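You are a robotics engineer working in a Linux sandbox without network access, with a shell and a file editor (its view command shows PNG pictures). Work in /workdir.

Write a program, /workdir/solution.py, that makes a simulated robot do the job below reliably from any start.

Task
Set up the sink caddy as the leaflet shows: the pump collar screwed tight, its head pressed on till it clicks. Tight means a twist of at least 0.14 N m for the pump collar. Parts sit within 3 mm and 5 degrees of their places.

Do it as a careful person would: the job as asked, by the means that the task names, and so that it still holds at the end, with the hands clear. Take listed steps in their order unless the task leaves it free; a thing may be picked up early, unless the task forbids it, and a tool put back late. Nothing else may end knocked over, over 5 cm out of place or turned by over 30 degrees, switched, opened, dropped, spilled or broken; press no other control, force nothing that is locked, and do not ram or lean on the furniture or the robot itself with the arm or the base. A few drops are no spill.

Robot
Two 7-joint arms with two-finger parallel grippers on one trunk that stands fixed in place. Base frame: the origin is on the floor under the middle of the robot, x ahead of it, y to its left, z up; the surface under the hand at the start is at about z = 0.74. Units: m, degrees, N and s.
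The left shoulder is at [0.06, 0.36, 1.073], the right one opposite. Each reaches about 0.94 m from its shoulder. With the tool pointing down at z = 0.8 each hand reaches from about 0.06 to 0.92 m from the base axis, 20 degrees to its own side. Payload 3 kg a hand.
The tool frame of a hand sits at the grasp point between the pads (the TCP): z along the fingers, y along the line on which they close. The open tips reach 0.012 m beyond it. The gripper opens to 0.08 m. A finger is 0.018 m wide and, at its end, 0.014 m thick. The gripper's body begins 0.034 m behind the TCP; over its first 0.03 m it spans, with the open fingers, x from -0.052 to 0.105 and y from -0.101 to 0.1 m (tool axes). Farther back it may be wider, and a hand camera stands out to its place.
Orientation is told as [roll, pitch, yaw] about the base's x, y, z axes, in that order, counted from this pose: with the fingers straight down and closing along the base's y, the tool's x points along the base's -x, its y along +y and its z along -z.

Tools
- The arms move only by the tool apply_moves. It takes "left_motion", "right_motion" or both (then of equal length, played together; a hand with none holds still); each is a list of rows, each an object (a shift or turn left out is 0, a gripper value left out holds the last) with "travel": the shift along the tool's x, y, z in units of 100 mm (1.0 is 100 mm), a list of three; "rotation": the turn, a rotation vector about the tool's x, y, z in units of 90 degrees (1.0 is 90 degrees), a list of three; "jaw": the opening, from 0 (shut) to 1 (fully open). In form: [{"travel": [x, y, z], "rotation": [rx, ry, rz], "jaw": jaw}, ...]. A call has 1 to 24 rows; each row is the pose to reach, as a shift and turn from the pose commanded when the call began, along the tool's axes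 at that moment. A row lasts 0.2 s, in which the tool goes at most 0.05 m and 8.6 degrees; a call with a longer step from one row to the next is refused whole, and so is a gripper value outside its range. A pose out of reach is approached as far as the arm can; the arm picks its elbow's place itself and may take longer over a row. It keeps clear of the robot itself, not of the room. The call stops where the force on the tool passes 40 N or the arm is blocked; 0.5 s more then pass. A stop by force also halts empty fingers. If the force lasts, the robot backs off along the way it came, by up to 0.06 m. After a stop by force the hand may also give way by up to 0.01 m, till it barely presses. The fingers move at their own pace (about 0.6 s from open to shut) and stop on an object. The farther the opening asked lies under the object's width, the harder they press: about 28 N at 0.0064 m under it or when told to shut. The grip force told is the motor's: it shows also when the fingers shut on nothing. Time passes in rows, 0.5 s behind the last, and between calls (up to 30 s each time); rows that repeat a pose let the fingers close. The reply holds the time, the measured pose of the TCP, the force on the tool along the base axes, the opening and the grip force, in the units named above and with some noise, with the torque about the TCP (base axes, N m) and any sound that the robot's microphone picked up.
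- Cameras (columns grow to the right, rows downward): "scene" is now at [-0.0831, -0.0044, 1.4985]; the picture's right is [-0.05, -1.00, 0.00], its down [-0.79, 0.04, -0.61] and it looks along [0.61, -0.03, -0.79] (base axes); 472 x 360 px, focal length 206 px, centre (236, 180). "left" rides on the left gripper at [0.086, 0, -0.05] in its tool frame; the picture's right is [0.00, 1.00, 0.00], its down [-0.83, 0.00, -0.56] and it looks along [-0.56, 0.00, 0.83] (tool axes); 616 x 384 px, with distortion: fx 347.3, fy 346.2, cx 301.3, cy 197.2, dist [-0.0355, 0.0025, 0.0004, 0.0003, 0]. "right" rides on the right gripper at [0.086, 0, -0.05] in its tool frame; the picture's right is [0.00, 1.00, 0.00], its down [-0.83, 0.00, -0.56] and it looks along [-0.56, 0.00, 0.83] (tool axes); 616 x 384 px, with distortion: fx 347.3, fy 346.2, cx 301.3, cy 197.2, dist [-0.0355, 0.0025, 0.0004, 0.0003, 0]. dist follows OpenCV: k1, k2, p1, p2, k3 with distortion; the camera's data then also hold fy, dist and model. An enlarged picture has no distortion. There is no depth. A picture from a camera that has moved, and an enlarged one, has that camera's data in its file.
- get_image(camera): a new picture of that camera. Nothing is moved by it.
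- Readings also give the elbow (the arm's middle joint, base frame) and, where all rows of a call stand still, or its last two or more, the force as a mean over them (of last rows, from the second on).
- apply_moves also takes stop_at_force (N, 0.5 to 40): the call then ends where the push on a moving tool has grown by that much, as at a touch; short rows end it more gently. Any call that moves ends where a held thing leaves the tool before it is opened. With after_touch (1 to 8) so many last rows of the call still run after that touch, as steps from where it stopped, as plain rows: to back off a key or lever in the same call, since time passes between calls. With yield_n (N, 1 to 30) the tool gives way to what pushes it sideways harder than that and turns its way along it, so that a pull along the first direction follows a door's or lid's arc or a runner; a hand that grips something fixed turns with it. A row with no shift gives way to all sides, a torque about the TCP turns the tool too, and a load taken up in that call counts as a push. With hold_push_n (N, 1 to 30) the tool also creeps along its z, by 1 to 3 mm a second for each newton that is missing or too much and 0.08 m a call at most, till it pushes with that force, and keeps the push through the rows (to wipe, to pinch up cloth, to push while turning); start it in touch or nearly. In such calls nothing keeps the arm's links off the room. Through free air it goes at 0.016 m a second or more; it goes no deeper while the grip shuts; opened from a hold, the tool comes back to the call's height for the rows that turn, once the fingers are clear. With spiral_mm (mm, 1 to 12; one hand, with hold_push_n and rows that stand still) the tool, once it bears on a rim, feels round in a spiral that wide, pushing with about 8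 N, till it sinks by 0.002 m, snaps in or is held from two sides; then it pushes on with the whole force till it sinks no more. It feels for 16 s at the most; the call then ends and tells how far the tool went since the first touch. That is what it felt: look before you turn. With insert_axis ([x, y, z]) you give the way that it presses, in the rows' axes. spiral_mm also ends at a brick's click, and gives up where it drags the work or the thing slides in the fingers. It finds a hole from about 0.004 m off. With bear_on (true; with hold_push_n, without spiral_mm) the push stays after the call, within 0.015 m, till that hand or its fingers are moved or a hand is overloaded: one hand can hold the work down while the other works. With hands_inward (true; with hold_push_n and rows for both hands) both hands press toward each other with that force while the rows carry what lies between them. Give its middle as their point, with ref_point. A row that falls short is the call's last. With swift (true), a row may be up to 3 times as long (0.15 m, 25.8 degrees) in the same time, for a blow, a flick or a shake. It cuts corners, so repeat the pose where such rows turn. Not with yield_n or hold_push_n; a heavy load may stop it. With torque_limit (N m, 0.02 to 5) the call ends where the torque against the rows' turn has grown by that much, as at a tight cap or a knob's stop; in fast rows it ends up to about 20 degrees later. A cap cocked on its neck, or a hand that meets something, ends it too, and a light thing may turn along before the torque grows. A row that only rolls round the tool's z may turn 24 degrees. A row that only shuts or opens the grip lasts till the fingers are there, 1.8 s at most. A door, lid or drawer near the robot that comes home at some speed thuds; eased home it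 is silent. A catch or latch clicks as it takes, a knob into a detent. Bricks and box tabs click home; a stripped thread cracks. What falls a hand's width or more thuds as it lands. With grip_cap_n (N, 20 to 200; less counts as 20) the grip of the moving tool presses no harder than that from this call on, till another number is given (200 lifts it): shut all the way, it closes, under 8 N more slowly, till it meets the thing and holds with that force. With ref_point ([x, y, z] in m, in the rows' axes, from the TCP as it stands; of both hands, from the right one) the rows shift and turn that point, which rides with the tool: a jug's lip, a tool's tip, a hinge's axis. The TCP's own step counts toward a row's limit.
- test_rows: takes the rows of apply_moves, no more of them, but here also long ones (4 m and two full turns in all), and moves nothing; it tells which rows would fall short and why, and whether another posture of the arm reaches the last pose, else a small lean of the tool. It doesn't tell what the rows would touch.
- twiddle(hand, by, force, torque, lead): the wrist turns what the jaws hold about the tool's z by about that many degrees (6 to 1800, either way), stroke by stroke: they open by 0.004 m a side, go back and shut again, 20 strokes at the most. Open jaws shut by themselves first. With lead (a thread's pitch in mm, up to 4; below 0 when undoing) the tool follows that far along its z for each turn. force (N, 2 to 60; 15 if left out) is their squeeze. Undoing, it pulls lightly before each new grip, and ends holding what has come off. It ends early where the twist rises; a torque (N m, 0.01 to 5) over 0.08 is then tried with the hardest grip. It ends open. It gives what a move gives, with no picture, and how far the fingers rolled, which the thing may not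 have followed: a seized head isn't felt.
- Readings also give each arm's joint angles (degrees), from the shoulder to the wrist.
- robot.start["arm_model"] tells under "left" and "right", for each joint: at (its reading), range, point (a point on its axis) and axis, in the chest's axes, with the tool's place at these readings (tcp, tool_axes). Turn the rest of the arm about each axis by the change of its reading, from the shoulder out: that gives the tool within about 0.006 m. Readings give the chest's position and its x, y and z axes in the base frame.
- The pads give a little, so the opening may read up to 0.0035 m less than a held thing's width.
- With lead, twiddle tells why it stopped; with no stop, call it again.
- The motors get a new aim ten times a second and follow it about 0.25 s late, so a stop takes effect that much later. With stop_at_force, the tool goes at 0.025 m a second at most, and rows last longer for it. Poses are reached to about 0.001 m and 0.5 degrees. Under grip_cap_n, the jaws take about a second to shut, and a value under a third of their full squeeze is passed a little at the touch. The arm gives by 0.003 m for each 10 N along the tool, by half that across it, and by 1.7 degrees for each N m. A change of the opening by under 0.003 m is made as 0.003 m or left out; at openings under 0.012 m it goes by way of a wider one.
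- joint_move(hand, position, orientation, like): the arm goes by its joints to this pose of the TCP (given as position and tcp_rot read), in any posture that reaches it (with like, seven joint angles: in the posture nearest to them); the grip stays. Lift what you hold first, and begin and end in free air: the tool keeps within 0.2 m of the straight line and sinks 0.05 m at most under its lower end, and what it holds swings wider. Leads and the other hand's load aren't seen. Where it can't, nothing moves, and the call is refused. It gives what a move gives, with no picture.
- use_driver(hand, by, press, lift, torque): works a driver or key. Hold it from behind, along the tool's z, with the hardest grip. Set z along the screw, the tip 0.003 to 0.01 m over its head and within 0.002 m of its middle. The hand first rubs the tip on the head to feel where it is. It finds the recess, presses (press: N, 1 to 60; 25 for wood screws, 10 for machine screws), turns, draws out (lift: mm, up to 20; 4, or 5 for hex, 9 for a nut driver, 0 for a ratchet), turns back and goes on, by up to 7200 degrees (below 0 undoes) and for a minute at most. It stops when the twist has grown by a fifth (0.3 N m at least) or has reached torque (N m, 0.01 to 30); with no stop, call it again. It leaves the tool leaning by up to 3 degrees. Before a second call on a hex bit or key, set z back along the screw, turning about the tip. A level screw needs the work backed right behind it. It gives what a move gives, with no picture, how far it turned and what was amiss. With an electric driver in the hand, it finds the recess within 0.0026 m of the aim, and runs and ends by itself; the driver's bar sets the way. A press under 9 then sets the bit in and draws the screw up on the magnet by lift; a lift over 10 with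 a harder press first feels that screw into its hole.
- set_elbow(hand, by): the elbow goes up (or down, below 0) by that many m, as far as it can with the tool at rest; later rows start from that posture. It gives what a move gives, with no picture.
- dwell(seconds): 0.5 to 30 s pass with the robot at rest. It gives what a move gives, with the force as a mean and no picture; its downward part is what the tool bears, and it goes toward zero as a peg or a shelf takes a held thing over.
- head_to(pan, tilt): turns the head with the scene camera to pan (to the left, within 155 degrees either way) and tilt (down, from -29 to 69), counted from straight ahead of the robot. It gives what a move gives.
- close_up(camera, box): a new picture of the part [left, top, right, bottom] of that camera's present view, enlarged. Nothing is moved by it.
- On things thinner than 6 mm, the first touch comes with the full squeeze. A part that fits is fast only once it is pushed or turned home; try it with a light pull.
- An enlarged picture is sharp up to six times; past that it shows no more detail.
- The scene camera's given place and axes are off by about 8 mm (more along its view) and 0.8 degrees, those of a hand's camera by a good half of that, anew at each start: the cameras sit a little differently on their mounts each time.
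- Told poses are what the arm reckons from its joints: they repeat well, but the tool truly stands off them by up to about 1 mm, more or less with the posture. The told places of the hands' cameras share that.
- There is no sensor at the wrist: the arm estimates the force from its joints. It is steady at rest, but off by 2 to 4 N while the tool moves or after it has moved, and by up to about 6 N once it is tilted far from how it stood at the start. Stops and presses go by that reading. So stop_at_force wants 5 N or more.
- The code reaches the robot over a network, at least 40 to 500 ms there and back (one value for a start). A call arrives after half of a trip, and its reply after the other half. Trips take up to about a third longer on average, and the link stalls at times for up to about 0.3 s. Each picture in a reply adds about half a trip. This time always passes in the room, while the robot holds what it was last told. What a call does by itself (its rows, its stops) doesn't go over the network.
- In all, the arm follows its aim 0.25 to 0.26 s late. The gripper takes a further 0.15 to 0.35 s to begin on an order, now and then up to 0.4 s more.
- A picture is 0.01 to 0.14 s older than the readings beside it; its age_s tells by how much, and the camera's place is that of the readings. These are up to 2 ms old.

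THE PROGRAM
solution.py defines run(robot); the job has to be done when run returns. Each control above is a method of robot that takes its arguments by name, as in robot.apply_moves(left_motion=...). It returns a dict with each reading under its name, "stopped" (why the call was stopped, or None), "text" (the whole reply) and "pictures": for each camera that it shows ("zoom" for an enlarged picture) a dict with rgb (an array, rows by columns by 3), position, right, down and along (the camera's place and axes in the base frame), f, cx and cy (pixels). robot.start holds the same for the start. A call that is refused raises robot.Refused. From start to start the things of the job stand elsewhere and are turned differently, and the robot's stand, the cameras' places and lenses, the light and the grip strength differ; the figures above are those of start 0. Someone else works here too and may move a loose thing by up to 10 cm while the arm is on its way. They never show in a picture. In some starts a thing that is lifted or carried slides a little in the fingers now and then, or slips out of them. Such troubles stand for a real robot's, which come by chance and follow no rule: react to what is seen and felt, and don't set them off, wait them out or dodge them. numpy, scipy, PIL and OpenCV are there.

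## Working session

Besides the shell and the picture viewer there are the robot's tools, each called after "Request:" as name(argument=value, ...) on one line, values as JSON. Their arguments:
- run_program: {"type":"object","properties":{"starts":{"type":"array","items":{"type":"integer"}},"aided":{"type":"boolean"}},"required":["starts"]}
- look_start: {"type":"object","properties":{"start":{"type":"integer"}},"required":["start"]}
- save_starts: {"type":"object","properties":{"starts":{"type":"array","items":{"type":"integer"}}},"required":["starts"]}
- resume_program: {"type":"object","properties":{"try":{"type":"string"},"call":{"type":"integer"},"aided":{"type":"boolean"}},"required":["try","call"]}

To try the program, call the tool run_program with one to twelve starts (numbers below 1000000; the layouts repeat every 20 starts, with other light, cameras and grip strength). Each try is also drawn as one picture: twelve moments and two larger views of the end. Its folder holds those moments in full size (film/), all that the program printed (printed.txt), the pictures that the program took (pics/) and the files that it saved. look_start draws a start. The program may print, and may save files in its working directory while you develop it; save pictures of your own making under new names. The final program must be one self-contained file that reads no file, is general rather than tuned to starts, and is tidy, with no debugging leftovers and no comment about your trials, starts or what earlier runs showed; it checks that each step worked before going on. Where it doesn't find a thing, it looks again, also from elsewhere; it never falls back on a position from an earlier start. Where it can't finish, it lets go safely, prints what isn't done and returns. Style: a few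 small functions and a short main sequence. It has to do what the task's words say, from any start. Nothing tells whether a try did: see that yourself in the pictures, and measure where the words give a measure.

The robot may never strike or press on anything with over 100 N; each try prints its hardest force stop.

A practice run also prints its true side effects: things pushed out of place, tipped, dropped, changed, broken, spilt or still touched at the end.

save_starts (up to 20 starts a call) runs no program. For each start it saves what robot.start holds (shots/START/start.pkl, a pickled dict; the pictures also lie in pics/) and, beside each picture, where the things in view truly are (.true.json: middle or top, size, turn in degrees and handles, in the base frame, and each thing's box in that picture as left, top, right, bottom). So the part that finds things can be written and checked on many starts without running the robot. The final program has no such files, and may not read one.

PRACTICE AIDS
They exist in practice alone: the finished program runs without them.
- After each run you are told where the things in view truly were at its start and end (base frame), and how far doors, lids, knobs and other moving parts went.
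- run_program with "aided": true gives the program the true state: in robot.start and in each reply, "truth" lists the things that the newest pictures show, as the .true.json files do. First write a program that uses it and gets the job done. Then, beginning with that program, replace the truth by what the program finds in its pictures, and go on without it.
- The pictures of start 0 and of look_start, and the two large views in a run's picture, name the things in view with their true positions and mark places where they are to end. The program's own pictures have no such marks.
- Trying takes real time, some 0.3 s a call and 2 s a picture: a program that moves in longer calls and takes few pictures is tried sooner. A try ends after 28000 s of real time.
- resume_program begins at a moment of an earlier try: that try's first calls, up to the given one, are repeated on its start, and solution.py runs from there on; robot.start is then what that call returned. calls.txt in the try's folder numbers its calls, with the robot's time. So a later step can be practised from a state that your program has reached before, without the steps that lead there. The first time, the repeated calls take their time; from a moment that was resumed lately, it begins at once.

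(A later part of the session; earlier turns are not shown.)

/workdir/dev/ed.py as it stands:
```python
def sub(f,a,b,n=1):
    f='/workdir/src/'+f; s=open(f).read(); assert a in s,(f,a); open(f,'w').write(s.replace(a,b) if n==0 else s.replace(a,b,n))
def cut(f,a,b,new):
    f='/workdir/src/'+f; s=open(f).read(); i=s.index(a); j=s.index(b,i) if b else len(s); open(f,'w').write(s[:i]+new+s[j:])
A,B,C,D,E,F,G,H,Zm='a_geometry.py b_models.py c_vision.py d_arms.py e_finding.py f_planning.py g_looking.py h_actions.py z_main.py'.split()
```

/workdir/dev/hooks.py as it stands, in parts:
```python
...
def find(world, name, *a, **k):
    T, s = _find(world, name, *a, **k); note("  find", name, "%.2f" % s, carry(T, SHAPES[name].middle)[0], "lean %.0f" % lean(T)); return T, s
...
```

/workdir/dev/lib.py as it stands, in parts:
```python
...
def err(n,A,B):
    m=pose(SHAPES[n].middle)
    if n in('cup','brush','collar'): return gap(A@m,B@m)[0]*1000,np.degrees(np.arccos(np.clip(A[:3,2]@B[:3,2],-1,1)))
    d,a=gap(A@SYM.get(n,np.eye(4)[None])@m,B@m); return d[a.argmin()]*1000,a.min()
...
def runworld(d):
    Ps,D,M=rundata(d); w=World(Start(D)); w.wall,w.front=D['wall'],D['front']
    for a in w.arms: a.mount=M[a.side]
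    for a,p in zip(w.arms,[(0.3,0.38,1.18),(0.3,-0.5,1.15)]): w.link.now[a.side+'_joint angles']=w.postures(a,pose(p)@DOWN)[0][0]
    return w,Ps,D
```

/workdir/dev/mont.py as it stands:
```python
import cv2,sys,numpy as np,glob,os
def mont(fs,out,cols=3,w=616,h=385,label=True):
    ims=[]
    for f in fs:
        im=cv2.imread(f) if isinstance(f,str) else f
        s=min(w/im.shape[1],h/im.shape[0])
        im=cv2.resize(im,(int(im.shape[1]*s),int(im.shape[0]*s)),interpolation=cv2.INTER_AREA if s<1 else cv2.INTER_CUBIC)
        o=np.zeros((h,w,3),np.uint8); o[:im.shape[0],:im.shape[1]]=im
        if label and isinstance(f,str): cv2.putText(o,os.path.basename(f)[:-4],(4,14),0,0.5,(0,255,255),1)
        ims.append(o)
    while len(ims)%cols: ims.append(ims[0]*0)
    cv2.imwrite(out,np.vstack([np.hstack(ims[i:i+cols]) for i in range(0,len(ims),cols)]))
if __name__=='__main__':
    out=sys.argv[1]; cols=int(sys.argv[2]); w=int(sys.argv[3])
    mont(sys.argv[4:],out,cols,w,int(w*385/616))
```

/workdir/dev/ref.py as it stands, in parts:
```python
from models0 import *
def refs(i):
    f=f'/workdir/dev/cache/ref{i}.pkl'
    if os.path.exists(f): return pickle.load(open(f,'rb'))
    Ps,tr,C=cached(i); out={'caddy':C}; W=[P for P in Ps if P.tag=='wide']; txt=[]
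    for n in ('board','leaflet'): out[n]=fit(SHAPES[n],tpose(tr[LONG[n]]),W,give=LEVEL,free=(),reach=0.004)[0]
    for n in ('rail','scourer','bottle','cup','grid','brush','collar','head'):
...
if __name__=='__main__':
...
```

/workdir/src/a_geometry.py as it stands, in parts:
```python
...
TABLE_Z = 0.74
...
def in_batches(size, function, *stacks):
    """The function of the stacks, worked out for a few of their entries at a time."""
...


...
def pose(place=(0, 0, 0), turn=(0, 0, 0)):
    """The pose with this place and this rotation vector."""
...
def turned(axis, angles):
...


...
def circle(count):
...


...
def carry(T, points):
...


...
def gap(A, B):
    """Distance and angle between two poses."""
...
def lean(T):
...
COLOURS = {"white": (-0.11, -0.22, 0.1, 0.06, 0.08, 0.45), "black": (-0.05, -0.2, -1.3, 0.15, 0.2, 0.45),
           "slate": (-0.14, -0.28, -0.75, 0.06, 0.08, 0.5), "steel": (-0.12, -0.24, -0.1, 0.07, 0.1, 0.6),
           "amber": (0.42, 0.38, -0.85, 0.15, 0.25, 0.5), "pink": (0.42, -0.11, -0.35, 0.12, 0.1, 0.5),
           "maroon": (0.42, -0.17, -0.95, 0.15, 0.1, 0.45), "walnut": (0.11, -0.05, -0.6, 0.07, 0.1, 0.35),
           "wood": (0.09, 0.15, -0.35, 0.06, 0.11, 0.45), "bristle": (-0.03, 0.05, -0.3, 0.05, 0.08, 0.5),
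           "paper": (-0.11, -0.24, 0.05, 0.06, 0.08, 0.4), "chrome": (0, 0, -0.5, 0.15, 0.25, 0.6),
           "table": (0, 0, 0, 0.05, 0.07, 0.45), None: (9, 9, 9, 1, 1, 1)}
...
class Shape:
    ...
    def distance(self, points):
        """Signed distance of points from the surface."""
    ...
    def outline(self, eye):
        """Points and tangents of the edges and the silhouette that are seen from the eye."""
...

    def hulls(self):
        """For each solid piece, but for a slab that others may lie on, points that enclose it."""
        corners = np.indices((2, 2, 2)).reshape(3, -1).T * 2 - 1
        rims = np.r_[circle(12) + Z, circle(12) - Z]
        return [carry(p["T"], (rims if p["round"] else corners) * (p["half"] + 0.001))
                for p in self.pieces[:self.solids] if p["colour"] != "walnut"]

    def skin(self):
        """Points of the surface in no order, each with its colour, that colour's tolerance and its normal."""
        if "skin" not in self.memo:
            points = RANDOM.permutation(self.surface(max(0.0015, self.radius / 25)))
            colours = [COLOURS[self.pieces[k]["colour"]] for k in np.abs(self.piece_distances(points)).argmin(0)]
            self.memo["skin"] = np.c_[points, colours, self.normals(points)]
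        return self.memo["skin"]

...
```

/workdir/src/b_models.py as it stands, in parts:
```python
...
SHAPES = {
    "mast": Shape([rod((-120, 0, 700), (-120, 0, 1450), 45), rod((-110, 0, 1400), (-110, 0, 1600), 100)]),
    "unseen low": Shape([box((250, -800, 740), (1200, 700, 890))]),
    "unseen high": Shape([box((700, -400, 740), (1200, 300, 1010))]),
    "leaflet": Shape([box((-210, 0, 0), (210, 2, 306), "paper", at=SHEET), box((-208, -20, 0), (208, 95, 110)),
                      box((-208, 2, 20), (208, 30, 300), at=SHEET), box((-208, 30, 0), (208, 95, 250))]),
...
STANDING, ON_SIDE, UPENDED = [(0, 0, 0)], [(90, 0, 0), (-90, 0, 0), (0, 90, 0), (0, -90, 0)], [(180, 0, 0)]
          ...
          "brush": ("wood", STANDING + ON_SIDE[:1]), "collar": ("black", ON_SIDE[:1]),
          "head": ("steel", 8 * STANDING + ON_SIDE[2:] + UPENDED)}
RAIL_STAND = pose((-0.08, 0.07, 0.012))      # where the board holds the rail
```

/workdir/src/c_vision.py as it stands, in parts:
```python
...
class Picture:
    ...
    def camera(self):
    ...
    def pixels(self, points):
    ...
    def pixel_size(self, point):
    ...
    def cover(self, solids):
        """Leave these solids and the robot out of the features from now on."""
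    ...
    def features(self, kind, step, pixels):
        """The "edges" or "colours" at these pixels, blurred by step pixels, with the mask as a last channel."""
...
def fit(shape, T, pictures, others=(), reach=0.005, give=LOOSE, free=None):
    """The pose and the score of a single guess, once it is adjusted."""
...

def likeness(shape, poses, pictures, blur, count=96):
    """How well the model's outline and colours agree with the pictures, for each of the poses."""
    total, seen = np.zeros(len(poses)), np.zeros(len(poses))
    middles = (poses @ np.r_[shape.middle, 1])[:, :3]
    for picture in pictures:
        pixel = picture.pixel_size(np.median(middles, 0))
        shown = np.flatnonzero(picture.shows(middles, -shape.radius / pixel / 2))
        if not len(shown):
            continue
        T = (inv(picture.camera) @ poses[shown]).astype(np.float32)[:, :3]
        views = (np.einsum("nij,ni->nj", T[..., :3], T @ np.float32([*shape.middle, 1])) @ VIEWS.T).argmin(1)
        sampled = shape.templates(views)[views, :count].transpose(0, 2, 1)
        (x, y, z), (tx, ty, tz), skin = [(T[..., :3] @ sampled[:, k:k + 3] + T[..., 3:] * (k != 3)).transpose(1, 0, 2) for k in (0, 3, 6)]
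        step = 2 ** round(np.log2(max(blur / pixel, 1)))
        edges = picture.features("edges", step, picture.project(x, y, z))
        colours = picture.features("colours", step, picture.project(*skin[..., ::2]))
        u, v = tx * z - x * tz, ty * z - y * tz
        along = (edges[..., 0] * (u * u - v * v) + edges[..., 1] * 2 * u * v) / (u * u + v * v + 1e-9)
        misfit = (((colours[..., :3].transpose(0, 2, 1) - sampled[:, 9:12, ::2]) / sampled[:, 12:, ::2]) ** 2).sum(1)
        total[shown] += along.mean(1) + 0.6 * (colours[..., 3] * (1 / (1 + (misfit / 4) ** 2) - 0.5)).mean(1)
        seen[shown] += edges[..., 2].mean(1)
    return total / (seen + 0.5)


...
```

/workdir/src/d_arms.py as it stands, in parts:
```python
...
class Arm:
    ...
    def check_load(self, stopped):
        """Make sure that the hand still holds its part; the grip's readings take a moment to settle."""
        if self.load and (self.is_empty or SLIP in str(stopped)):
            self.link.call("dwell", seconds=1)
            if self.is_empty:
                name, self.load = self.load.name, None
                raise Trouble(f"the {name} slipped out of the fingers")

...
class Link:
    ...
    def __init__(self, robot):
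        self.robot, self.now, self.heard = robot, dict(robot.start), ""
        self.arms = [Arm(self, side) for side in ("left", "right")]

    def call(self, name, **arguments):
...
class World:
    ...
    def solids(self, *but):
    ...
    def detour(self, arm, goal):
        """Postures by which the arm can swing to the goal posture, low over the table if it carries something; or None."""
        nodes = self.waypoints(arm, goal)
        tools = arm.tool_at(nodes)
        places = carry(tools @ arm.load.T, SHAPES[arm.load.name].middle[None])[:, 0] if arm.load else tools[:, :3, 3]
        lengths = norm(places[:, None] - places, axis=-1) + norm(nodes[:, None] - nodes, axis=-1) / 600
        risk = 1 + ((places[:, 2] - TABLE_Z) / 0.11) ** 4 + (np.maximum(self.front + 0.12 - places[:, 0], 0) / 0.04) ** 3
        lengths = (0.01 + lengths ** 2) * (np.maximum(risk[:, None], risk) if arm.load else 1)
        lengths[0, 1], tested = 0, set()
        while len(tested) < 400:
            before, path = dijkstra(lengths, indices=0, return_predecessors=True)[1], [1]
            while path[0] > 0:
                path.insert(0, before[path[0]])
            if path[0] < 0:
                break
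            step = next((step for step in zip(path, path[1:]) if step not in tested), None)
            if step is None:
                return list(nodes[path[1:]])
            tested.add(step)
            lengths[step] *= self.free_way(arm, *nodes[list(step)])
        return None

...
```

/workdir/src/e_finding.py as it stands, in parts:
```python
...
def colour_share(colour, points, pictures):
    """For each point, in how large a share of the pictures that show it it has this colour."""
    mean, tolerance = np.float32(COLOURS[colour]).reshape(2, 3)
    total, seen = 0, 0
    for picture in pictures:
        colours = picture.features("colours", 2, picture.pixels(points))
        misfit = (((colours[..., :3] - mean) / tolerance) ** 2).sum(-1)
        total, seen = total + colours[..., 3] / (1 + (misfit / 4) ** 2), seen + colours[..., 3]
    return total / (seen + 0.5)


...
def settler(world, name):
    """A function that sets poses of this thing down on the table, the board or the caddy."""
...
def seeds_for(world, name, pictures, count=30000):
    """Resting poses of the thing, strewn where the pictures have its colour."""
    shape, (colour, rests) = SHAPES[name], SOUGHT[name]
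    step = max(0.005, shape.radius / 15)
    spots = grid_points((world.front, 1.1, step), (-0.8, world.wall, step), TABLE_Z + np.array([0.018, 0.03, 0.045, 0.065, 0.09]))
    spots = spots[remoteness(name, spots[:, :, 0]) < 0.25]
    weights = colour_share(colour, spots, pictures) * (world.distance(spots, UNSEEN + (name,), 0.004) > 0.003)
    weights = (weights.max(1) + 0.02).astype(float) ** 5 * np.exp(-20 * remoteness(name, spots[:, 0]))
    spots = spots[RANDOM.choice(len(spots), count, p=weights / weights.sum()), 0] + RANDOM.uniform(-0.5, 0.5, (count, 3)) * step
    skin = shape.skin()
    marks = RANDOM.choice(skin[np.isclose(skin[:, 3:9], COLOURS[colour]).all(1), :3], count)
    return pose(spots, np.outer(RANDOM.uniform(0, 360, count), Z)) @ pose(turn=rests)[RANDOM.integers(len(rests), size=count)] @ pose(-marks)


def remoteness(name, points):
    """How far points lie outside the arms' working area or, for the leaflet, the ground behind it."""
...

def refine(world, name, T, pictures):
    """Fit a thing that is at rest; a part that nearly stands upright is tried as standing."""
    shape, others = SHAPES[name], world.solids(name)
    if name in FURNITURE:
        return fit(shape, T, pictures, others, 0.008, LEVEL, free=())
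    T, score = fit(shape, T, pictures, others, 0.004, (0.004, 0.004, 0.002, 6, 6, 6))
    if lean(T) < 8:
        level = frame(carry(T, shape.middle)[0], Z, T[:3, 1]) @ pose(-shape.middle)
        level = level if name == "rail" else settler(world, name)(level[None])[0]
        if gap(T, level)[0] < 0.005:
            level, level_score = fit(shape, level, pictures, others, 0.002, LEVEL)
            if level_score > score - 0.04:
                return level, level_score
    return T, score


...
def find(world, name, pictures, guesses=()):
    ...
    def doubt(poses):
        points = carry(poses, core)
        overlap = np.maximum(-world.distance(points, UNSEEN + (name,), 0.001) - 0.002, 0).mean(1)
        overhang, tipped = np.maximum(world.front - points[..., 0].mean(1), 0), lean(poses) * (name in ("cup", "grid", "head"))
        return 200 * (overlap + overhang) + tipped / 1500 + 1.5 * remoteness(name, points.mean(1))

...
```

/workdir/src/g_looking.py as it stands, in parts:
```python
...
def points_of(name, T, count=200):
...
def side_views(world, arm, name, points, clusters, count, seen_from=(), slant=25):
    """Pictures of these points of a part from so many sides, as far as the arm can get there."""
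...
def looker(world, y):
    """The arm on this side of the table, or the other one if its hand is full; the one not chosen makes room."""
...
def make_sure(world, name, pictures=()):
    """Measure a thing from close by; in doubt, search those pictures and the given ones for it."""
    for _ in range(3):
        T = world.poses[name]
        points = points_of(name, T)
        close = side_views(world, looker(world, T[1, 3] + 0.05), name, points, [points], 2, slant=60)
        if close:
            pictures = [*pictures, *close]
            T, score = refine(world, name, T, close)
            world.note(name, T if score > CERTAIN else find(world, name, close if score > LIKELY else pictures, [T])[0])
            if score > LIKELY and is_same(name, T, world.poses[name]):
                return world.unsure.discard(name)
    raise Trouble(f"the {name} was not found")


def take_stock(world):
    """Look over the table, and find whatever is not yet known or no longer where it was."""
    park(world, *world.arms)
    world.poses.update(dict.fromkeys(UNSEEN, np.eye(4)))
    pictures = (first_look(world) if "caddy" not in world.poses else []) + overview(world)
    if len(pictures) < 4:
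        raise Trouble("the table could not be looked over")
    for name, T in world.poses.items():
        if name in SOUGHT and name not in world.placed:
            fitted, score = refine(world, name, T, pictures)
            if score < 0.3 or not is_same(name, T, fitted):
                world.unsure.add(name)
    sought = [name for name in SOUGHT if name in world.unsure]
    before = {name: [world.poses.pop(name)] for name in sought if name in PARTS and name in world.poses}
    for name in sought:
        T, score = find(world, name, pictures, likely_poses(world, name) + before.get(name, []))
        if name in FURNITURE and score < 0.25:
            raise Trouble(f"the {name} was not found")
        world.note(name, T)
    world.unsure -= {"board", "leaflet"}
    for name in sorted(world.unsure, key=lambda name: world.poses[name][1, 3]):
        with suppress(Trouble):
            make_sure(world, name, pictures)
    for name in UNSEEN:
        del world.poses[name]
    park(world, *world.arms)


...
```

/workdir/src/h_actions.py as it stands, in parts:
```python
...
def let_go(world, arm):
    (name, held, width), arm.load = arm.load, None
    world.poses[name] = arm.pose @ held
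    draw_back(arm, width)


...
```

```bash
cd /workdir/dev; cat > p2.py <<'EOF'
from ed import *
# traces
sub(D,'''                name, self.load = self.load.name, None
                raise''','''                (name, held, _), self.load = self.load, None
                self.link.traces[name] = middle_of(name, self.pose @ held)
                raise''')
sub(D,'''dict(robot.start), ""
''','''dict(robot.start), ""
        self.traces = {}        # where each part was last known to be
''')
sub(B,'''RAIL_STAND = ''','''RAIL_STAND = ''')
open('/workdir/src/'+B,'a').write('''

def middle_of(name, T):
    return carry(T, SHAPES[name].middle[None])[..., 0, :]
''')
sub(B,'''"head": ("steel", 8 * STANDING + ON_SIDE[2:] + UPENDED)}''','''"head": ("steel", 4 * STANDING + [(9, 90, 9), (9, -90, -9)] + UPENDED)}''')
sub(E,'''np.exp(-20 * remoteness(name, spots[:, 0]))
''','''np.exp(-20 * remoteness(name, spots[:, 0]))
    weights *= 1 + 30 * nearness(world, name, spots[:, 0])
''')
sub(E,'''def refine(''','''def nearness(world, name, points):
    """1 for points where the thing was last known to be, falling to 0 away from there."""
    return np.exp(-(norm(points[..., :2] - world.link.traces.get(name, 9 * X)[:2], axis=-1) / 0.12) ** 2)


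def refine(''')
sub(E,'''1.5 * remoteness(name, points.mean(1))''','''1.5 * remoteness(name, middles) - 0.08 * nearness(world, name, middles)''')
sub(E,'''        points = carry(poses, core)
''','''        points, middles = carry(poses, core), middle_of(name, poses)
''')
sub(E,'world.front - points[..., 0].mean(1)','world.front - middles[:, 0]')
sub(G,'''                return world.unsure.discard(name)
''','''                world.link.traces[name] = middle_of(name, T)
                return world.unsure.discard(name)
''')
sub(G,'''    for name in sought:
        T, score = find(''','''    for name in sought:
        if name in world.link.traces:
            around = world.link.traces[name] * (X + Y) + (TABLE_Z + 0.02) * Z + np.r_[0.02 * circle(8), 0.06 * circle(16)]
            pictures += side_views(world, looker(world, around[0, 1] + 0.05), name, around, [], 3, slant=60)
        T, score = find(''')
sub(H,'''    world.poses[name] = arm.pose @ held
''','''    world.poses[name], world.link.traces[name] = arm.pose @ held, middle_of(name, arm.pose @ held)
''')
sub(D,'carry(tools @ arm.load.T, SHAPES[arm.load.name].middle[None])[:, 0]','middle_of(arm.load.name, tools @ arm.load.T)')
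EOF
python3 p2.py; cat t40.py; cat > t43.py <<'EOF'
from lib import *
w,Ps,D=runworld('022_start1')
for P in Ps:
    if P.data['call']>=323 and not P.zoom: print(P.no,P.data['call'],P.cam,np.round(P.camera[:3,3],2),end='; ')
last=[P for P in Ps if P.data['call']<323][-1]
w.poses.update({k:v for k,v in last.poses.items()}); w.placed=list(last.done); w.link.traces['head']=np.array([0.7045,0.02,0.85])
for a,b in((323,349),(362,386),(407,431),(444,468)):
    S=[P for P in Ps if a<P.data['call']<=b and not P.zoom]
    T,s=find(w,'head',S); print(len(S),s,middle_of('head',T),lean(T))
EOF
OPENBLAS_NUM_THREADS=1 python3 t43.py
```

```text
from lib import *
def state(d,call):
    w,Ps,D=runworld(d); P=[P for P in Ps if P.data['call']<=call][-1]
    w.poses=dict(P.poses); w.placed=list(P.done)
    for a,q,(T,wd,load) in zip(w.arms,P.data['joints'],P.tools):
        n=w.link.now; n[a.side+'_joint angles']=q; n[a.side+'_position']=T[:3,3]; n[a.side+'_gripper_width']=wd
        n[a.side+'_tcp_rot']=Rotation.from_matrix((T@DOWN)[:3,:3]).as_euler('xyz',degrees=True); a.load=load and Load(*load); a.aim=T
    return w
if __name__=='__main__':
    w=state('018_start2',390); print(w.arms[1].joints)
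    qb=w.arms[1].joints
    w=state('018_start2',377); a=w.arms[1]; print(a.joints, a.load.name)
    print(a.tool_at(np.linspace(a.joints,qb,7))[:,:3,3], w.room_for(a,np.linspace(a.joints,qb,7)))
    for k in range(3):
        r=w.route(a,qb); print(r.round(), a.tool_at(r)[:,:3,3].round(2).tolist())
104 328 left [0.69 0.3  1.16]; 105 331 left [0.52 0.3  1.16]; 106 334 left [0.52 0.06 1.16]; 107 337 left [0.7  0.09 1.16]; 108 343 right [ 0.71 -0.15  1.16]; 109 346 right [ 0.5  -0.12  1.16]; 110 349 right [ 0.44 -0.09  1.22]; 111 355 left [0.51 0.13 0.99]; 113 359 left [ 0.51 -0.05  0.99]; 115 365 left [0.69 0.32 1.16]; 116 368 left [0.52 0.3  1.16]; 117 371 left [0.5  0.06 1.16]; 118 374 left [0.69 0.09 1.16]; 119 380 right [ 0.7  -0.16  1.16]; 120 383 right [ 0.52 -0.13  1.16]; 121 386 right [ 0.46 -0.11  1.22]; 122 391 left [0.51 0.3  1.12]; 124 395 left [0.84 0.46 1.05]; 126 401 left [ 0.7  -0.09  1.12]; 128 405 left [0.7  0.16 1.12]; 130 410 left [0.72 0.29 1.16]; 131 413 left [0.5  0.28 1.16]; 132 416 left [0.51 0.06 1.16]; 133 419 left [0.69 0.1  1.16]; 134 425 right [ 0.7  -0.17  1.16]; 135 428 right [ 0.51 -0.14  1.16]; 136 431 right [ 0.44 -0.1   1.22]; 137 438 left [0.8  0.47 0.97]; 139 441 left [0.8  0.47 0.97]; 141 447 left [0.7  0.3  1.16]; 142 450 left [0.52 0.29 1.16]; 143 453 left [0.52 0.05 1.16]; 144 456 left [0.69 0.08 1.16]; 145 462 right [ 0.7  -0.18  1.16]; 146 465 right [ 0.51 -0.13  1.16]; 147 468 right [ 0.46 -0.11  1.22]; 148 475 left [0.81 0.46 0.97]; 150 478 left [0.81 0.46 0.97]; 7 0.27936338623487617 [0.6767 0.033  0.7704] 156.46836697331807
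7 0.27377275890349106 [0.6763 0.0336 0.7703] 156.78956780112665
7 0.27135209367732005 [0.6782 0.0302 0.763 ] 0.0007986804903623168
7 0.3430761717517028 [0.6661 0.0249 0.7675] 72.08140412327515
```

```bash
cd /workdir/dev; cat >> t43.py <<'EOF'
ims=[]
for k in (126,127,128,129,145,144,107,108,110):
    P=Ps[k]; u=P.pixels(np.array([[0.668,0.028,0.765]]))[0]; s=0.05/P.pixel_size(np.array([0.668,0.028,0.765]))
    M=np.array([[200/s,0,200-u[0]*200/s],[0,200/s,200-u[1]*200/s]]); im=cv2.warpAffine(P.rgb,M,(400,400),flags=cv2.INTER_CUBIC)
    pts=carry(T,SHAPES['head'].outline(carry(inv(T),P.camera[:3,3])[0])[0])
    for v in P.pixels(pts)@M[:,:2].T+M[:,2]: cv2.circle(im,tuple(v.round().astype(int).tolist()),1,(0,255,0),-1)
    ims.append(im[:,:,::-1])
cv2.imwrite('/workdir/m.png',np.vstack([np.hstack(ims[i:i+3]) for i in (0,3,6)]))
EOF
sed -i 's/^for a,b in.*/for a,b in((444,468),):/; s/^for P in Ps:/for P in []:/' t43.py; OPENBLAS_NUM_THREADS=1 python3 t43.py
```

```text
7 0.3398985740660004 [0.6824 0.0363 0.7641] 88.69754463276452
```

View /workdir/m.png

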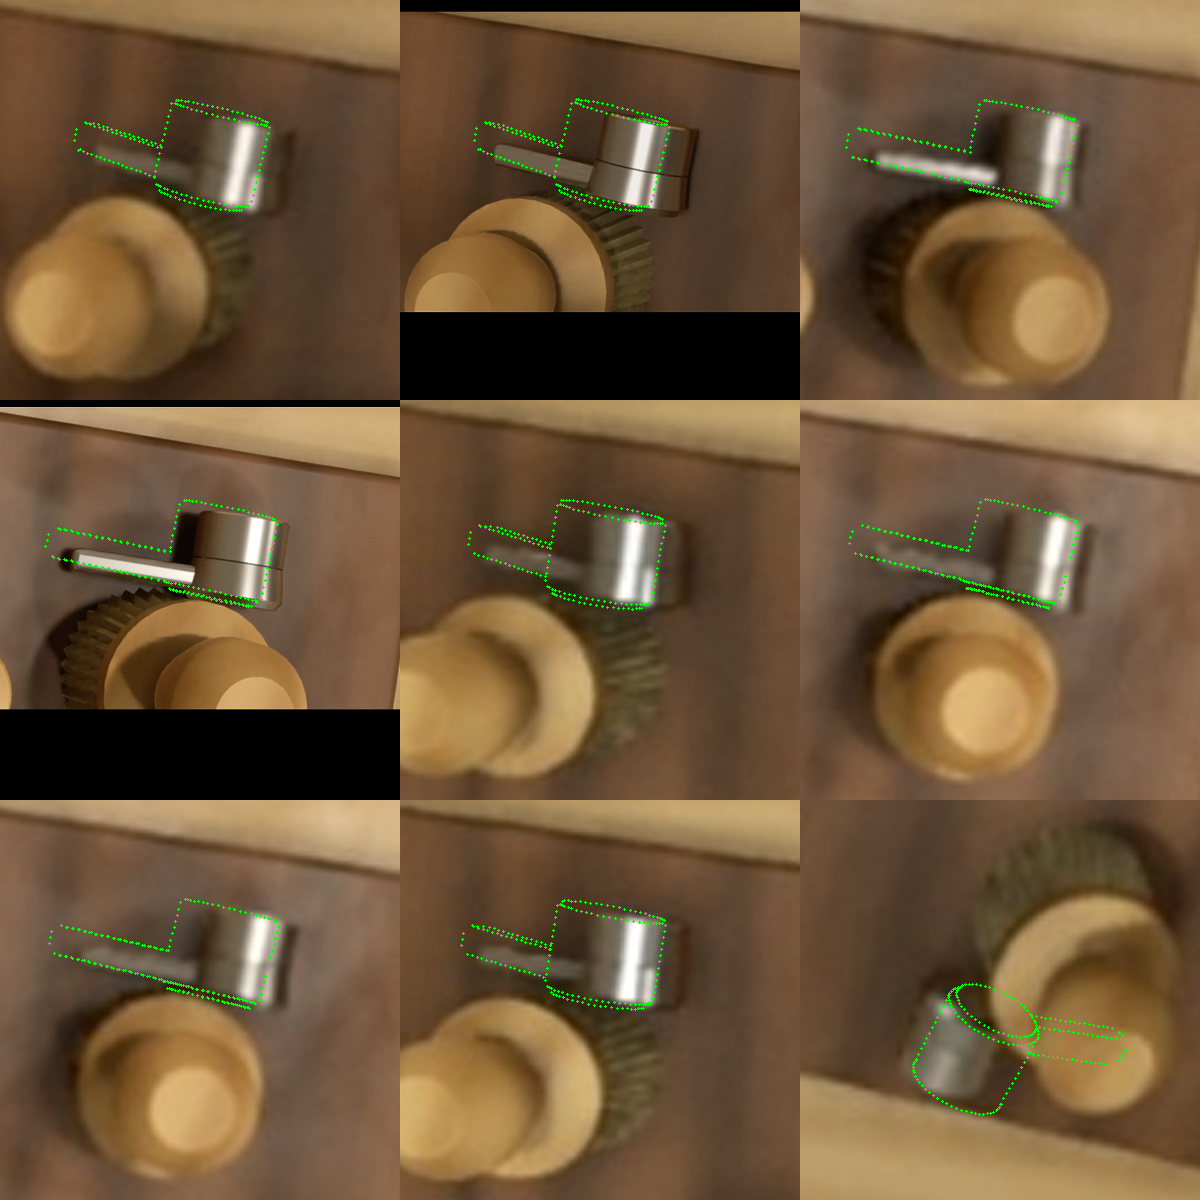

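```bash
cd /workdir/dev; cat > t44.py <<'EOF'
from lib import *
w,Ps,D=runworld('022_start1')
last=[P for P in Ps if P.data['call']<323][-1]
w.poses.update({k:v for k,v in last.poses.items()}); w.placed=list(last.done); w.link.traces['head']=np.array([0.7045,0.02,0.85])
over=[P for P in Ps if 444<P.data['call']<=468 and not P.zoom]
for S in (Ps[126:130],Ps[126:130],[Ps[126],Ps[128]],over+[Ps[126],Ps[128]],over+Ps[126:130]):
    T,s=find(w,'head',S); print(len(S),s,middle_of('head',T),lean(T),likeness(SHAPES['head'],T[None],S,0.001), w.distance(points_of('head',T)).min())
    if S==Ps[126:130]: T0=T
T=T0
ims=[]
for k in (126,127,128,129,145,144):
    P=Ps[k]; u=P.pixels(np.array([[0.668,0.028,0.765]]))[0]; s=0.05/P.pixel_size(np.array([0.668,0.028,0.765]))
    M=np.array([[200/s,0,200-u[0]*200/s],[0,200/s,200-u[1]*200/s]]); im=cv2.warpAffine(P.rgb,M,(400,400),flags=cv2.INTER_CUBIC)
    for n,U in (('head',T),('brush',w.poses['brush'])):
      pts=carry(U,SHAPES[n].outline(carry(inv(U),P.camera[:3,3])[0])[0])
      for v in P.pixels(pts)@M[:,:2].T+M[:,2]: cv2.circle(im,tuple(v.round().astype(int).tolist()),1,(0,255,0),-1)
    ims.append(im[:,:,::-1])
cv2.imwrite('/workdir/m.png',np.vstack([np.hstack(ims[i:i+3]) for i in (0,3)]))
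EOF
OPENBLAS_NUM_THREADS=1 python3 t44.py
```

```text
4 0.48254167363439315 [0.7149 0.0124 0.7637] 91.93947372834693 [0.7504] -0.0013277231
4 0.5180041384629608 [0.718  0.0326 0.7621] 88.08381678467192 [0.6846] 0.00034813234
2 0.43557560901443215 [0.7143 0.0093 0.7643] 89.3111078473194 [0.5712] -0.0007409387
9 0.25816227128980995 [0.6747 0.0269 0.7613] 16.353628347451366 [0.3802] -0.0013882545
11 0.2445730495511758 [0.6597 0.0106 0.7678] 78.19446468742271 [0.381] -0.0060042124
```

View /workdir/m.png

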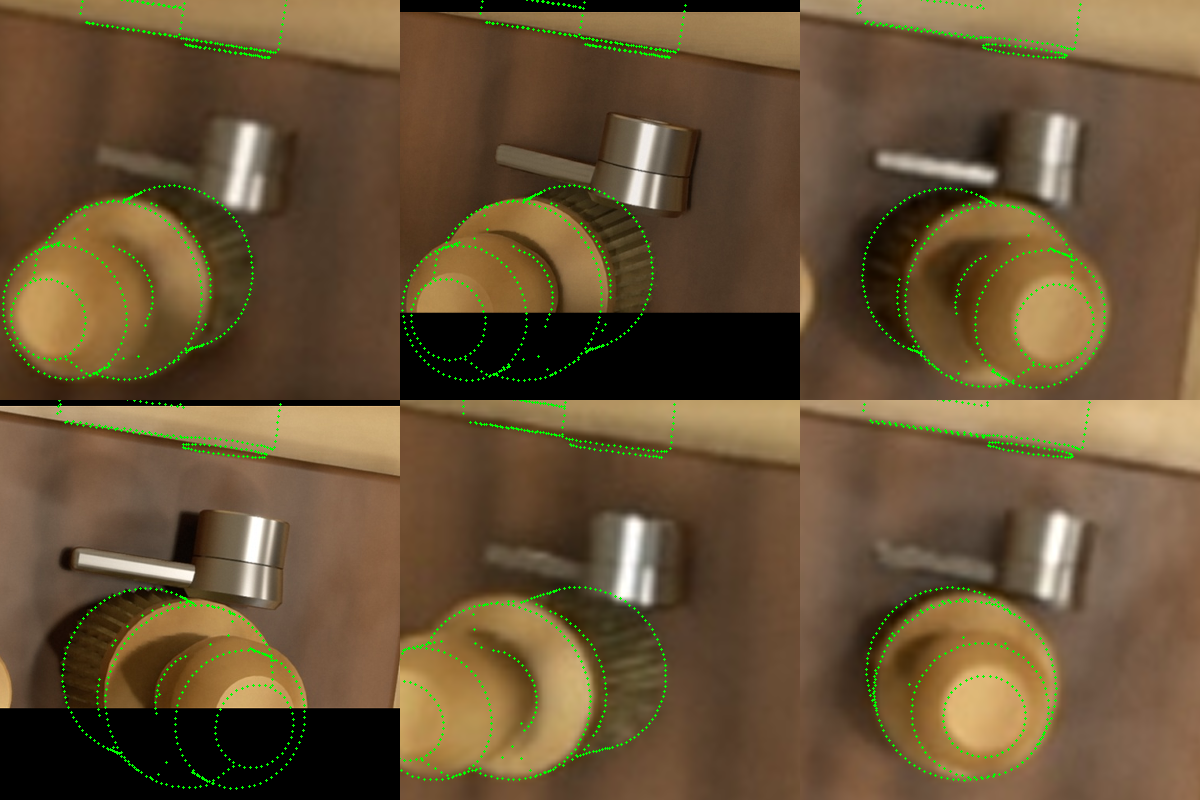

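```bash
cd /workdir/dev; cat > p3.py <<'EOF'
from ed import *
cut(A,'    def hulls(self):','    def skin(self)','''    def hulls(self):
        """Sets of points that enclose the solid pieces; of a slab that others may lie on, only the sides."""
        corners, rims = np.indices((2, 2, 2)).reshape(3, -1).T * 2 - 1, np.r_[circle(12) + Z, circle(12) - Z]
        for piece in self.pieces[:self.solids]:
            points = carry(piece["T"], (rims if piece["round"] else corners) * (piece["half"] + 0.001))
            yield from [points[corners @ side > 0] for side in (X, -X, Y, -Y)] if piece["colour"] == "walnut" else [points]

''')
EOF
python3 p3.py; sed -i "s/^over=.*/&\nw.poses['brush']=refine(w,'brush',w.poses['brush'],over+[Ps[126],Ps[128]])[0]/" t44.py; OPENBLAS_NUM_THREADS=1 python3 t44.py; cat t35.py t36.py
```

```text
4 0.5078938522718172 [0.7181 0.0329 0.7611] 88.05248935366276 [0.7208] 0.00023272459
4 0.5188428899707068 [0.7188 0.0377 0.7619] 87.9774629436061 [0.7263] 0.00039385562
2 0.394570787718872 [0.7135 0.018  0.7712] 88.43404919831184 [0.5273] 0.00036531477
9 0.28643826275056344 [0.6754 0.0326 0.77  ] 161.71154308445904 [0.4277] -0.0007242076
11 0.29906580587569714 [0.6665 0.0234 0.7647] 66.5008760522917 [0.3288] -0.005686512
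from ref import *
def srun(i): return os.path.basename(glob.glob(f'/workdir/runs/01[456]_start{i+20}')[0])
def sworld(i):
    w,Ps,D=runworld(srun(i)); Ps=Ps[:15]; R=refs(i); w.poses['caddy']=Ps[9].poses['caddy']; return w,Ps,R
if __name__=='__main__':
  for i in range(20):
    w,Ps,R=sworld(i); b=R['board'][:3,3]
    print(i,'front %.0f wall %.0f'%(1000*(w.front-b[0]),1000*(w.wall-b[1])),'caddy %.1f %.1f'%err('caddy',w.poses['caddy'],R['caddy']),open('/workdir/runs/%s/log.txt'%srun(i)).read().split()[-1],end=' | ')
from t35 import *
for i in eval(sys.argv[1]):
    w,Ps,R=sworld(i); t=time.time(); ahead=[Ps[2]]; pictures=Ps[:2]+Ps[3:]; txt=[]
    w.poses.update(dict.fromkeys(UNSEEN, np.eye(4))); C=w.poses.pop('caddy'); fr,wa=w.front,w.wall; w.front,w.wall=0.25,0.54
    T,s=find(w,'caddy',Ps[:2]); txt.append('cad %.2f %.1f/%.1f'%(s,*err('caddy',T,C))); w.poses['caddy']=C; w.front,w.wall=fr,wa
    for name, views in (("board", pictures), ("leaflet", pictures[:2] + 3 * ahead)):
        T,s=find(w, name, views); w.poses[name]=T; e=err(name,T,R[name]); txt.append('%s %.2f %.1f/%.1f'%(name[:3],s,*e))
    for name in ("rail", "scourer", "bottle", "cup", "grid", "brush", "collar", "head"):
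        T, s = find(w, name, pictures, [w.poses["board"] @ pose((-0.08, 0.07, 0.012))]*(name=='rail')); w.poses[name]=T
        e=err(name,T,R[name]) if name in R else (-1,-1); txt.append('%s %.2f %.1f/%.0f%s'%(name[:3],s,*e,' <<<' if e[0]>3 or e[1]>8 else ''))
    print(i,'|'.join(txt),'%.0fs'%(time.time()-t),flush=True)
```

```bash
cd /workdir/dev; cat > t45.py <<'EOF'
from lib import *
w,Ps,D=runworld('022_start1')
last=[P for P in Ps if P.data['call']<323][-1]
w.poses.update({k:v for k,v in last.poses.items()}); w.placed=list(last.done); w.link.traces['head']=np.array([0.7045,0.02,0.85])
over=[P for P in Ps if 444<P.data['call']<=468 and not P.zoom]
w.poses['brush']=refine(w,'brush',w.poses['brush'],over+[Ps[126],Ps[128]])[0]
H=SHAPES['head']; best=(None,0)
for yaw in (165,170):
  for dx in (0,0.003):
    T=settler(w,'head')((pose((0.6775+dx,0.030,0.76),(0,0,yaw))@pose(turn=(9,90,9))@turned(Z,0)@pose(-H.middle))[None])[0]
    if T[1,1]>0: T=settler(w,'head')((pose((0.6775+dx,0.030,0.76),(0,0,yaw))@pose(turn=(9,-90,-9))@pose(-H.middle))[None])[0]
    for k in range(2): T,s=fit(H,T,Ps[126:130],w.solids('head'),0.004)
    print(s,middle_of('head',T),T[:3,2],T[:3,1])
    if s>best[1]: best=T,s
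T=best[0]; pickle.dump(T,open('cache/head1.pkl','wb'))
F,s=find(w,'head',Ps[126:130])
for P in Ps: P.cover(w.solids('head')) if P in over+Ps[126:130] else 0
for U in (T,F):
    print([[round(float(likeness(H,U[None],[P],b)[0]),2) for P in Ps[126:130]+over] for b in (0.001,0.004)], w.distance(points_of('head',U)).min(),refine(w,'head',U,over)[1])
ims=[]
for k in (126,127,128,129,145,144):
    P=Ps[k]; u=P.pixels(np.array([[0.688,0.028,0.765]]))[0]; s=0.05/P.pixel_size(np.array([0.668,0.028,0.765]))
    M=np.array([[200/s,0,200-u[0]*200/s],[0,200/s,200-u[1]*200/s]]); im=cv2.warpAffine(P.rgb//2+P.rgb//2*P.mask[...,None],M,(400,400),flags=cv2.INTER_CUBIC)
    for n,U in (('head',T),('head',F)):
      pts=carry(U,SHAPES[n].outline(carry(inv(U),P.camera[:3,3])[0])[0])
      for v in P.pixels(pts)@M[:,:2].T+M[:,2]: cv2.circle(im,tuple(v.round().astype(int).tolist()),1,(0,255,0),-1)
    ims.append(im[:,:,::-1])
cv2.imwrite('/workdir/m.png',np.vstack([np.hstack(ims[i:i+3]) for i in (0,3)]))
EOF
OPENBLAS_NUM_THREADS=1 python3 t45.py
```

```text
0.5053095923865836 [0.6785 0.0305 0.7603] [-0.977   0.1661  0.134 ] [-0.1331 -0.9651  0.2257]
0.5091466048848045 [0.6802 0.0299 0.7597] [-0.9769  0.2101  0.0394] [-0.1993 -0.9618  0.1877]
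0.5063948126747657 [0.6785 0.0305 0.7603] [-0.9769  0.1662  0.1343] [-0.1331 -0.9649  0.2264]
0.5042335104677804 [0.6785 0.0304 0.7602] [-0.9786  0.1625  0.1263] [-0.132  -0.9663  0.2208]
[[0.23, 0.38, 0.35, 0.37, 0.47, 0.23, 0.16, 0.33, 0.26, 0.19, 0.19], [0.11, 0.12, 0.26, 0.24, 0.44, 0.19, 0.06, 0.19, 0.09, 0.14, 0.08]] -0.0026950743 0.42045150773686135
[[0.33, 0.45, 0.3, 0.42, 0.23, 0.04, 0.02, 0.29, 0.28, 0.08, 0.02], [0.31, 0.2, 0.43, 0.27, 0.34, 0.07, 0.06, 0.37, 0.31, 0.13, 0.03]] -0.00028181716 0.1829632175250022
```

View /workdir/m.png

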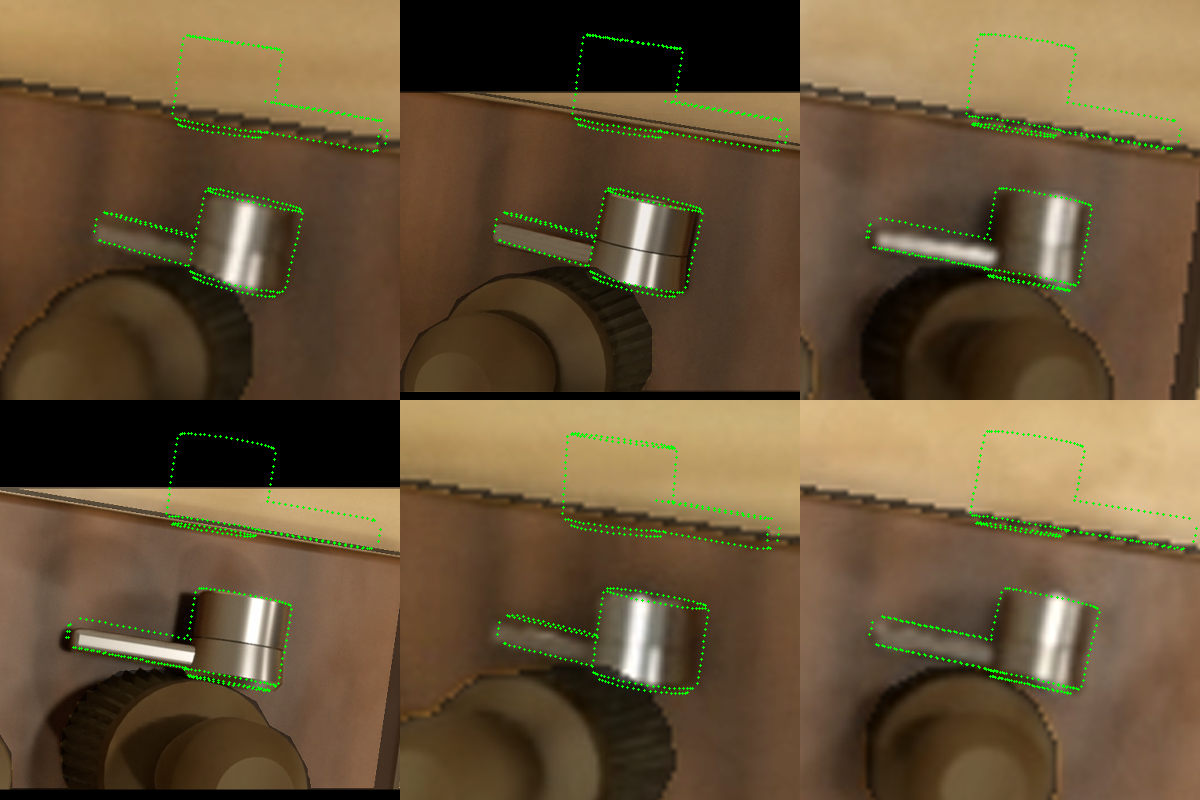

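```bash
cd /workdir/dev; cat > p4.py <<'EOF'
from ed import *
cut(A,'''        for piece in self.pieces[:self.solids]:
            points = carry(piece["T"], (rims''','    def skin(self)','''        for piece in self.pieces[:self.solids]:
            if piece["colour"] == "walnut":
                for side in (X, -X, Y, -Y):
                    face = corners[corners @ side > 0] * piece["half"]
                    yield carry(piece["T"], np.r_[face + 0.003 * side, face - 0.004 * side])
            else:
                yield carry(piece["T"], (rims if piece["round"] else corners) * (piece["half"] + 0.001))

''')
sub(C,'''def likeness(''','''def agreement(colours, wanted):
    """From 0 to 1, how well colours agree with the wanted ones, which come with their tolerances."""
    wanted = np.float32(wanted)
    misfit = sum(((colours[..., k] - wanted[..., k]) / wanted[..., k + 3]) ** 2 for k in range(3))
    return 1 / (1 + (misfit / 4) ** 2)


def likeness(''')
sub(C,'''        misfit = (((colours[..., :3].transpose(0, 2, 1) - sampled[:, 9:12, ::2]) / sampled[:, 12:, ::2]) ** 2).sum(1)
        total[shown] += along.mean(1) + 0.6 * (colours[..., 3] * (1 / (1 + (misfit / 4) ** 2) - 0.5)).mean(1)
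''','''        bare = agreement(colours, COLOURS["table"]) + agreement(colours, COLOURS["walnut"]) * (shape is not SHAPES["board"])
        tint = agreement(colours, sampled[:, 9:, ::2].transpose(0, 2, 1)) - 0.5 - 0.7 * bare
        total[shown] += along.mean(1) + 0.6 * (colours[..., 3] * tint).mean(1)
''')
cut(E,'''    mean, tolerance = np.float32(COLOURS[colour])''','    return total / (seen + 0.5)','''    total, seen = 0, 0
    for picture in pictures:
        colours = picture.features("colours", 2, picture.pixels(points))
        total, seen = total + colours[..., 3] * agreement(colours, COLOURS[colour]), seen + colours[..., 3]
''')
EOF
python3 p4.py; OPENBLAS_NUM_THREADS=1 python3 t45.py | tail -2;  OPENBLAS_NUM_THREADS=1 python3 t44.py
```

```text
[[0.03, 0.18, 0.28, 0.26, 0.34, 0.06, -0.0, 0.26, 0.06, 0.09, 0.01], [-0.1, -0.11, 0.18, 0.14, 0.29, 0.02, -0.12, 0.1, -0.1, -0.04, -0.15]] -0.0026950743 0.42045150773686135
[[0.47, 0.0, 0.0, 0.0, 0.0, -0.42, -0.36, 0.0, 0.0, -0.24, -0.39], [0.39, 0.0, 0.0, 0.0, 0.0, -0.46, -0.37, 0.0, 0.0, -0.23, -0.38]] 0.0004338026 0.059980273023053594
4 0.33181857281710325 [0.6605 0.0215 0.7657] 13.998367413916482 [-0.0965] -0.01377785
4 0.5520485922217164 [0.8968 0.1778 0.753 ] 71.59439408588862 [0.4967] 0.00024533272
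2 0.5753131203309805 [0.9036 0.1829 0.752 ] 71.41573456209072 [0.4759] -0.00035959482
9 0.3608967925704535 [0.8698 0.1434 0.7506] 90.6424610702522 [0.356] -0.008288348
11 0.35352199455553673 [0.8659 0.1407 0.7497] 90.91895071969032 [0.4143] -0.0058754236
```

```bash
cd /workdir/dev; cat > t46.py <<'EOF'
from lib import *
w,Ps,D=runworld('022_start1')
last=[P for P in Ps if P.data['call']<323][-1]
w.poses.update({k:v for k,v in last.poses.items()}); ims=[]
for k in (126,128,144,147):
    P=Ps[k]; P.cover(w.solids('head')); im=(P.rgb//2+P.rgb//2*P.mask[...,None]).copy()
    for u in P.pixels(np.array([[0.8968,0.1778,0.753],[0.8698,0.1434,0.7506]])): cv2.circle(im,tuple(u.round().astype(int).tolist()),12,(0,255,0),1)
    ims.append(im[:,:,::-1])
cv2.imwrite('/workdir/m.png',np.vstack([np.hstack(ims[i:i+2]) for i in (0,2)]))
EOF
OPENBLAS_NUM_THREADS=1 python3 t46.py
```

```text
(no output)
```

View /workdir/m.png

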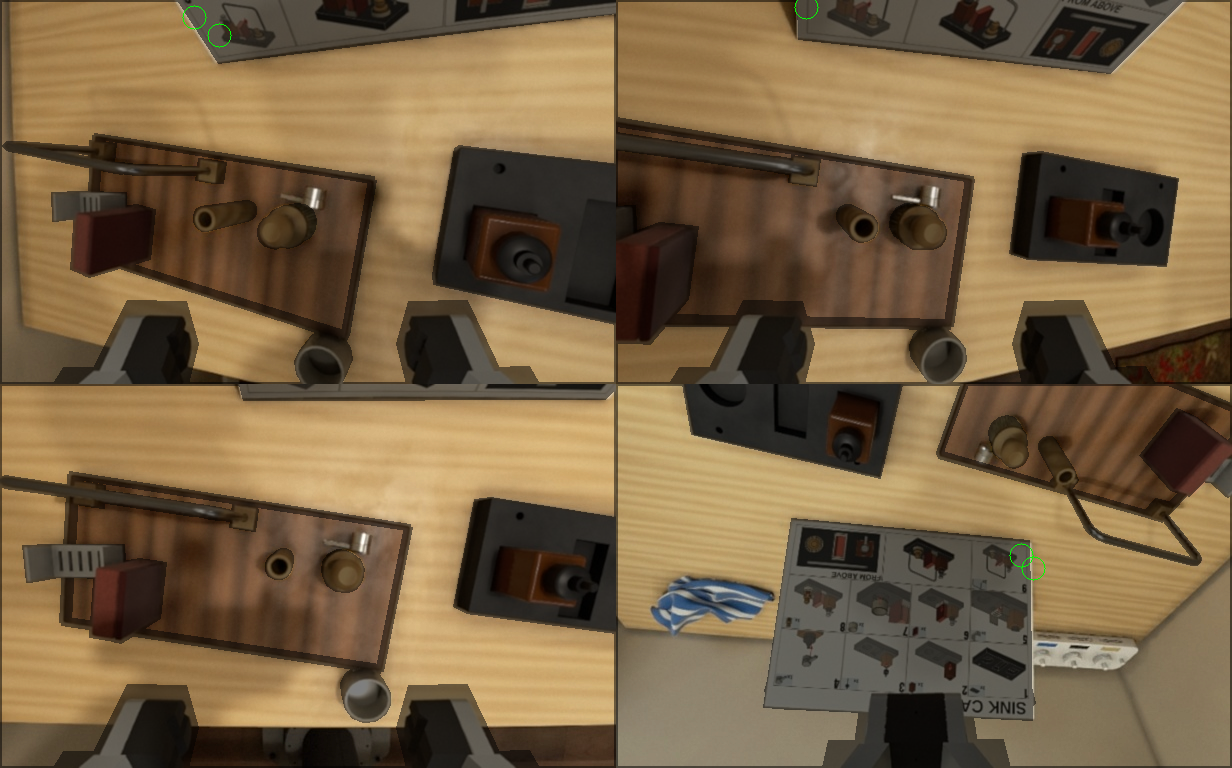

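```bash
cd /workdir/dev; cat > p5.py <<'EOF'
from ed import *
sub(A,'''(rims if piece["round"] else corners) * (piece["half"] + 0.001))''','''(rims if piece["round"] else corners) * (piece["half"] + 0.001 + piece["half"].max() / 50))''')
sub(A,'"chrome": (0, 0, -0.5, 0.15, 0.25, 0.6)','"chrome": (-0.03, -0.08, -0.3, 0.17, 0.28, 0.9)')
EOF
python3 p5.py; cat > t47.py <<'EOF'
from lib import *
w,Ps,D=runworld('022_start1')
last=[P for P in Ps if P.data['call']<323][-1]
w.poses.update({k:v for k,v in last.poses.items()}); w.placed=list(last.done); w.link.traces['head']=np.array([0.7045,0.02,0.85])
over=[P for P in Ps if 444<P.data['call']<=468 and not P.zoom]
w.poses['brush']=refine(w,'brush',w.poses['brush'],over+[Ps[126],Ps[128]])[0]
H=SHAPES['head']; T=pickle.load(open('cache/head1.pkl','rb'))
_s=search
def search(shape,seeds,pictures,settle,doubt,blur,tilt):
    d,a=gap(seeds@pose(H.middle),T@pose(H.middle)); near=(d<0.005)&(a<20)
    first=in_batches(5000, lambda some: likeness(shape, some, pictures, blur, 16), seeds)
    print(' near seeds',near.sum(),'ranks',np.sort((-first).argsort().argsort()[near])[:5],'true',[round(float(likeness(H,T[None],pictures,b)[0]),2) for b in (0.004,0.002,0.001)],'doubt',doubt(T[None]))
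    r=_s(shape,seeds,pictures,settle,doubt,blur,tilt)
    for U in r: print('   ',middle_of('head',U),'%.0f'%lean(U),[round(float(likeness(H,U[None],pictures,b)[0]),2) for b in (0.004,0.002,0.001)],doubt(U[None]))
    return r
for S in (Ps[126:130],[Ps[126],Ps[128]],over,over+[Ps[126],Ps[128]],over+Ps[126:130]):
    U,s=find(w,'head',S); print(len(S),'%.2f'%s,'err %.1f %.0f'%err('head',U,T))
EOF
OPENBLAS_NUM_THREADS=1 python3 t47.py
```

```text
4 0.37 err 13.0 100
2 0.21 err 23.2 120
7 0.33 err 19.5 93
9 0.32 err 18.0 96
11 0.31 err 17.1 103
```

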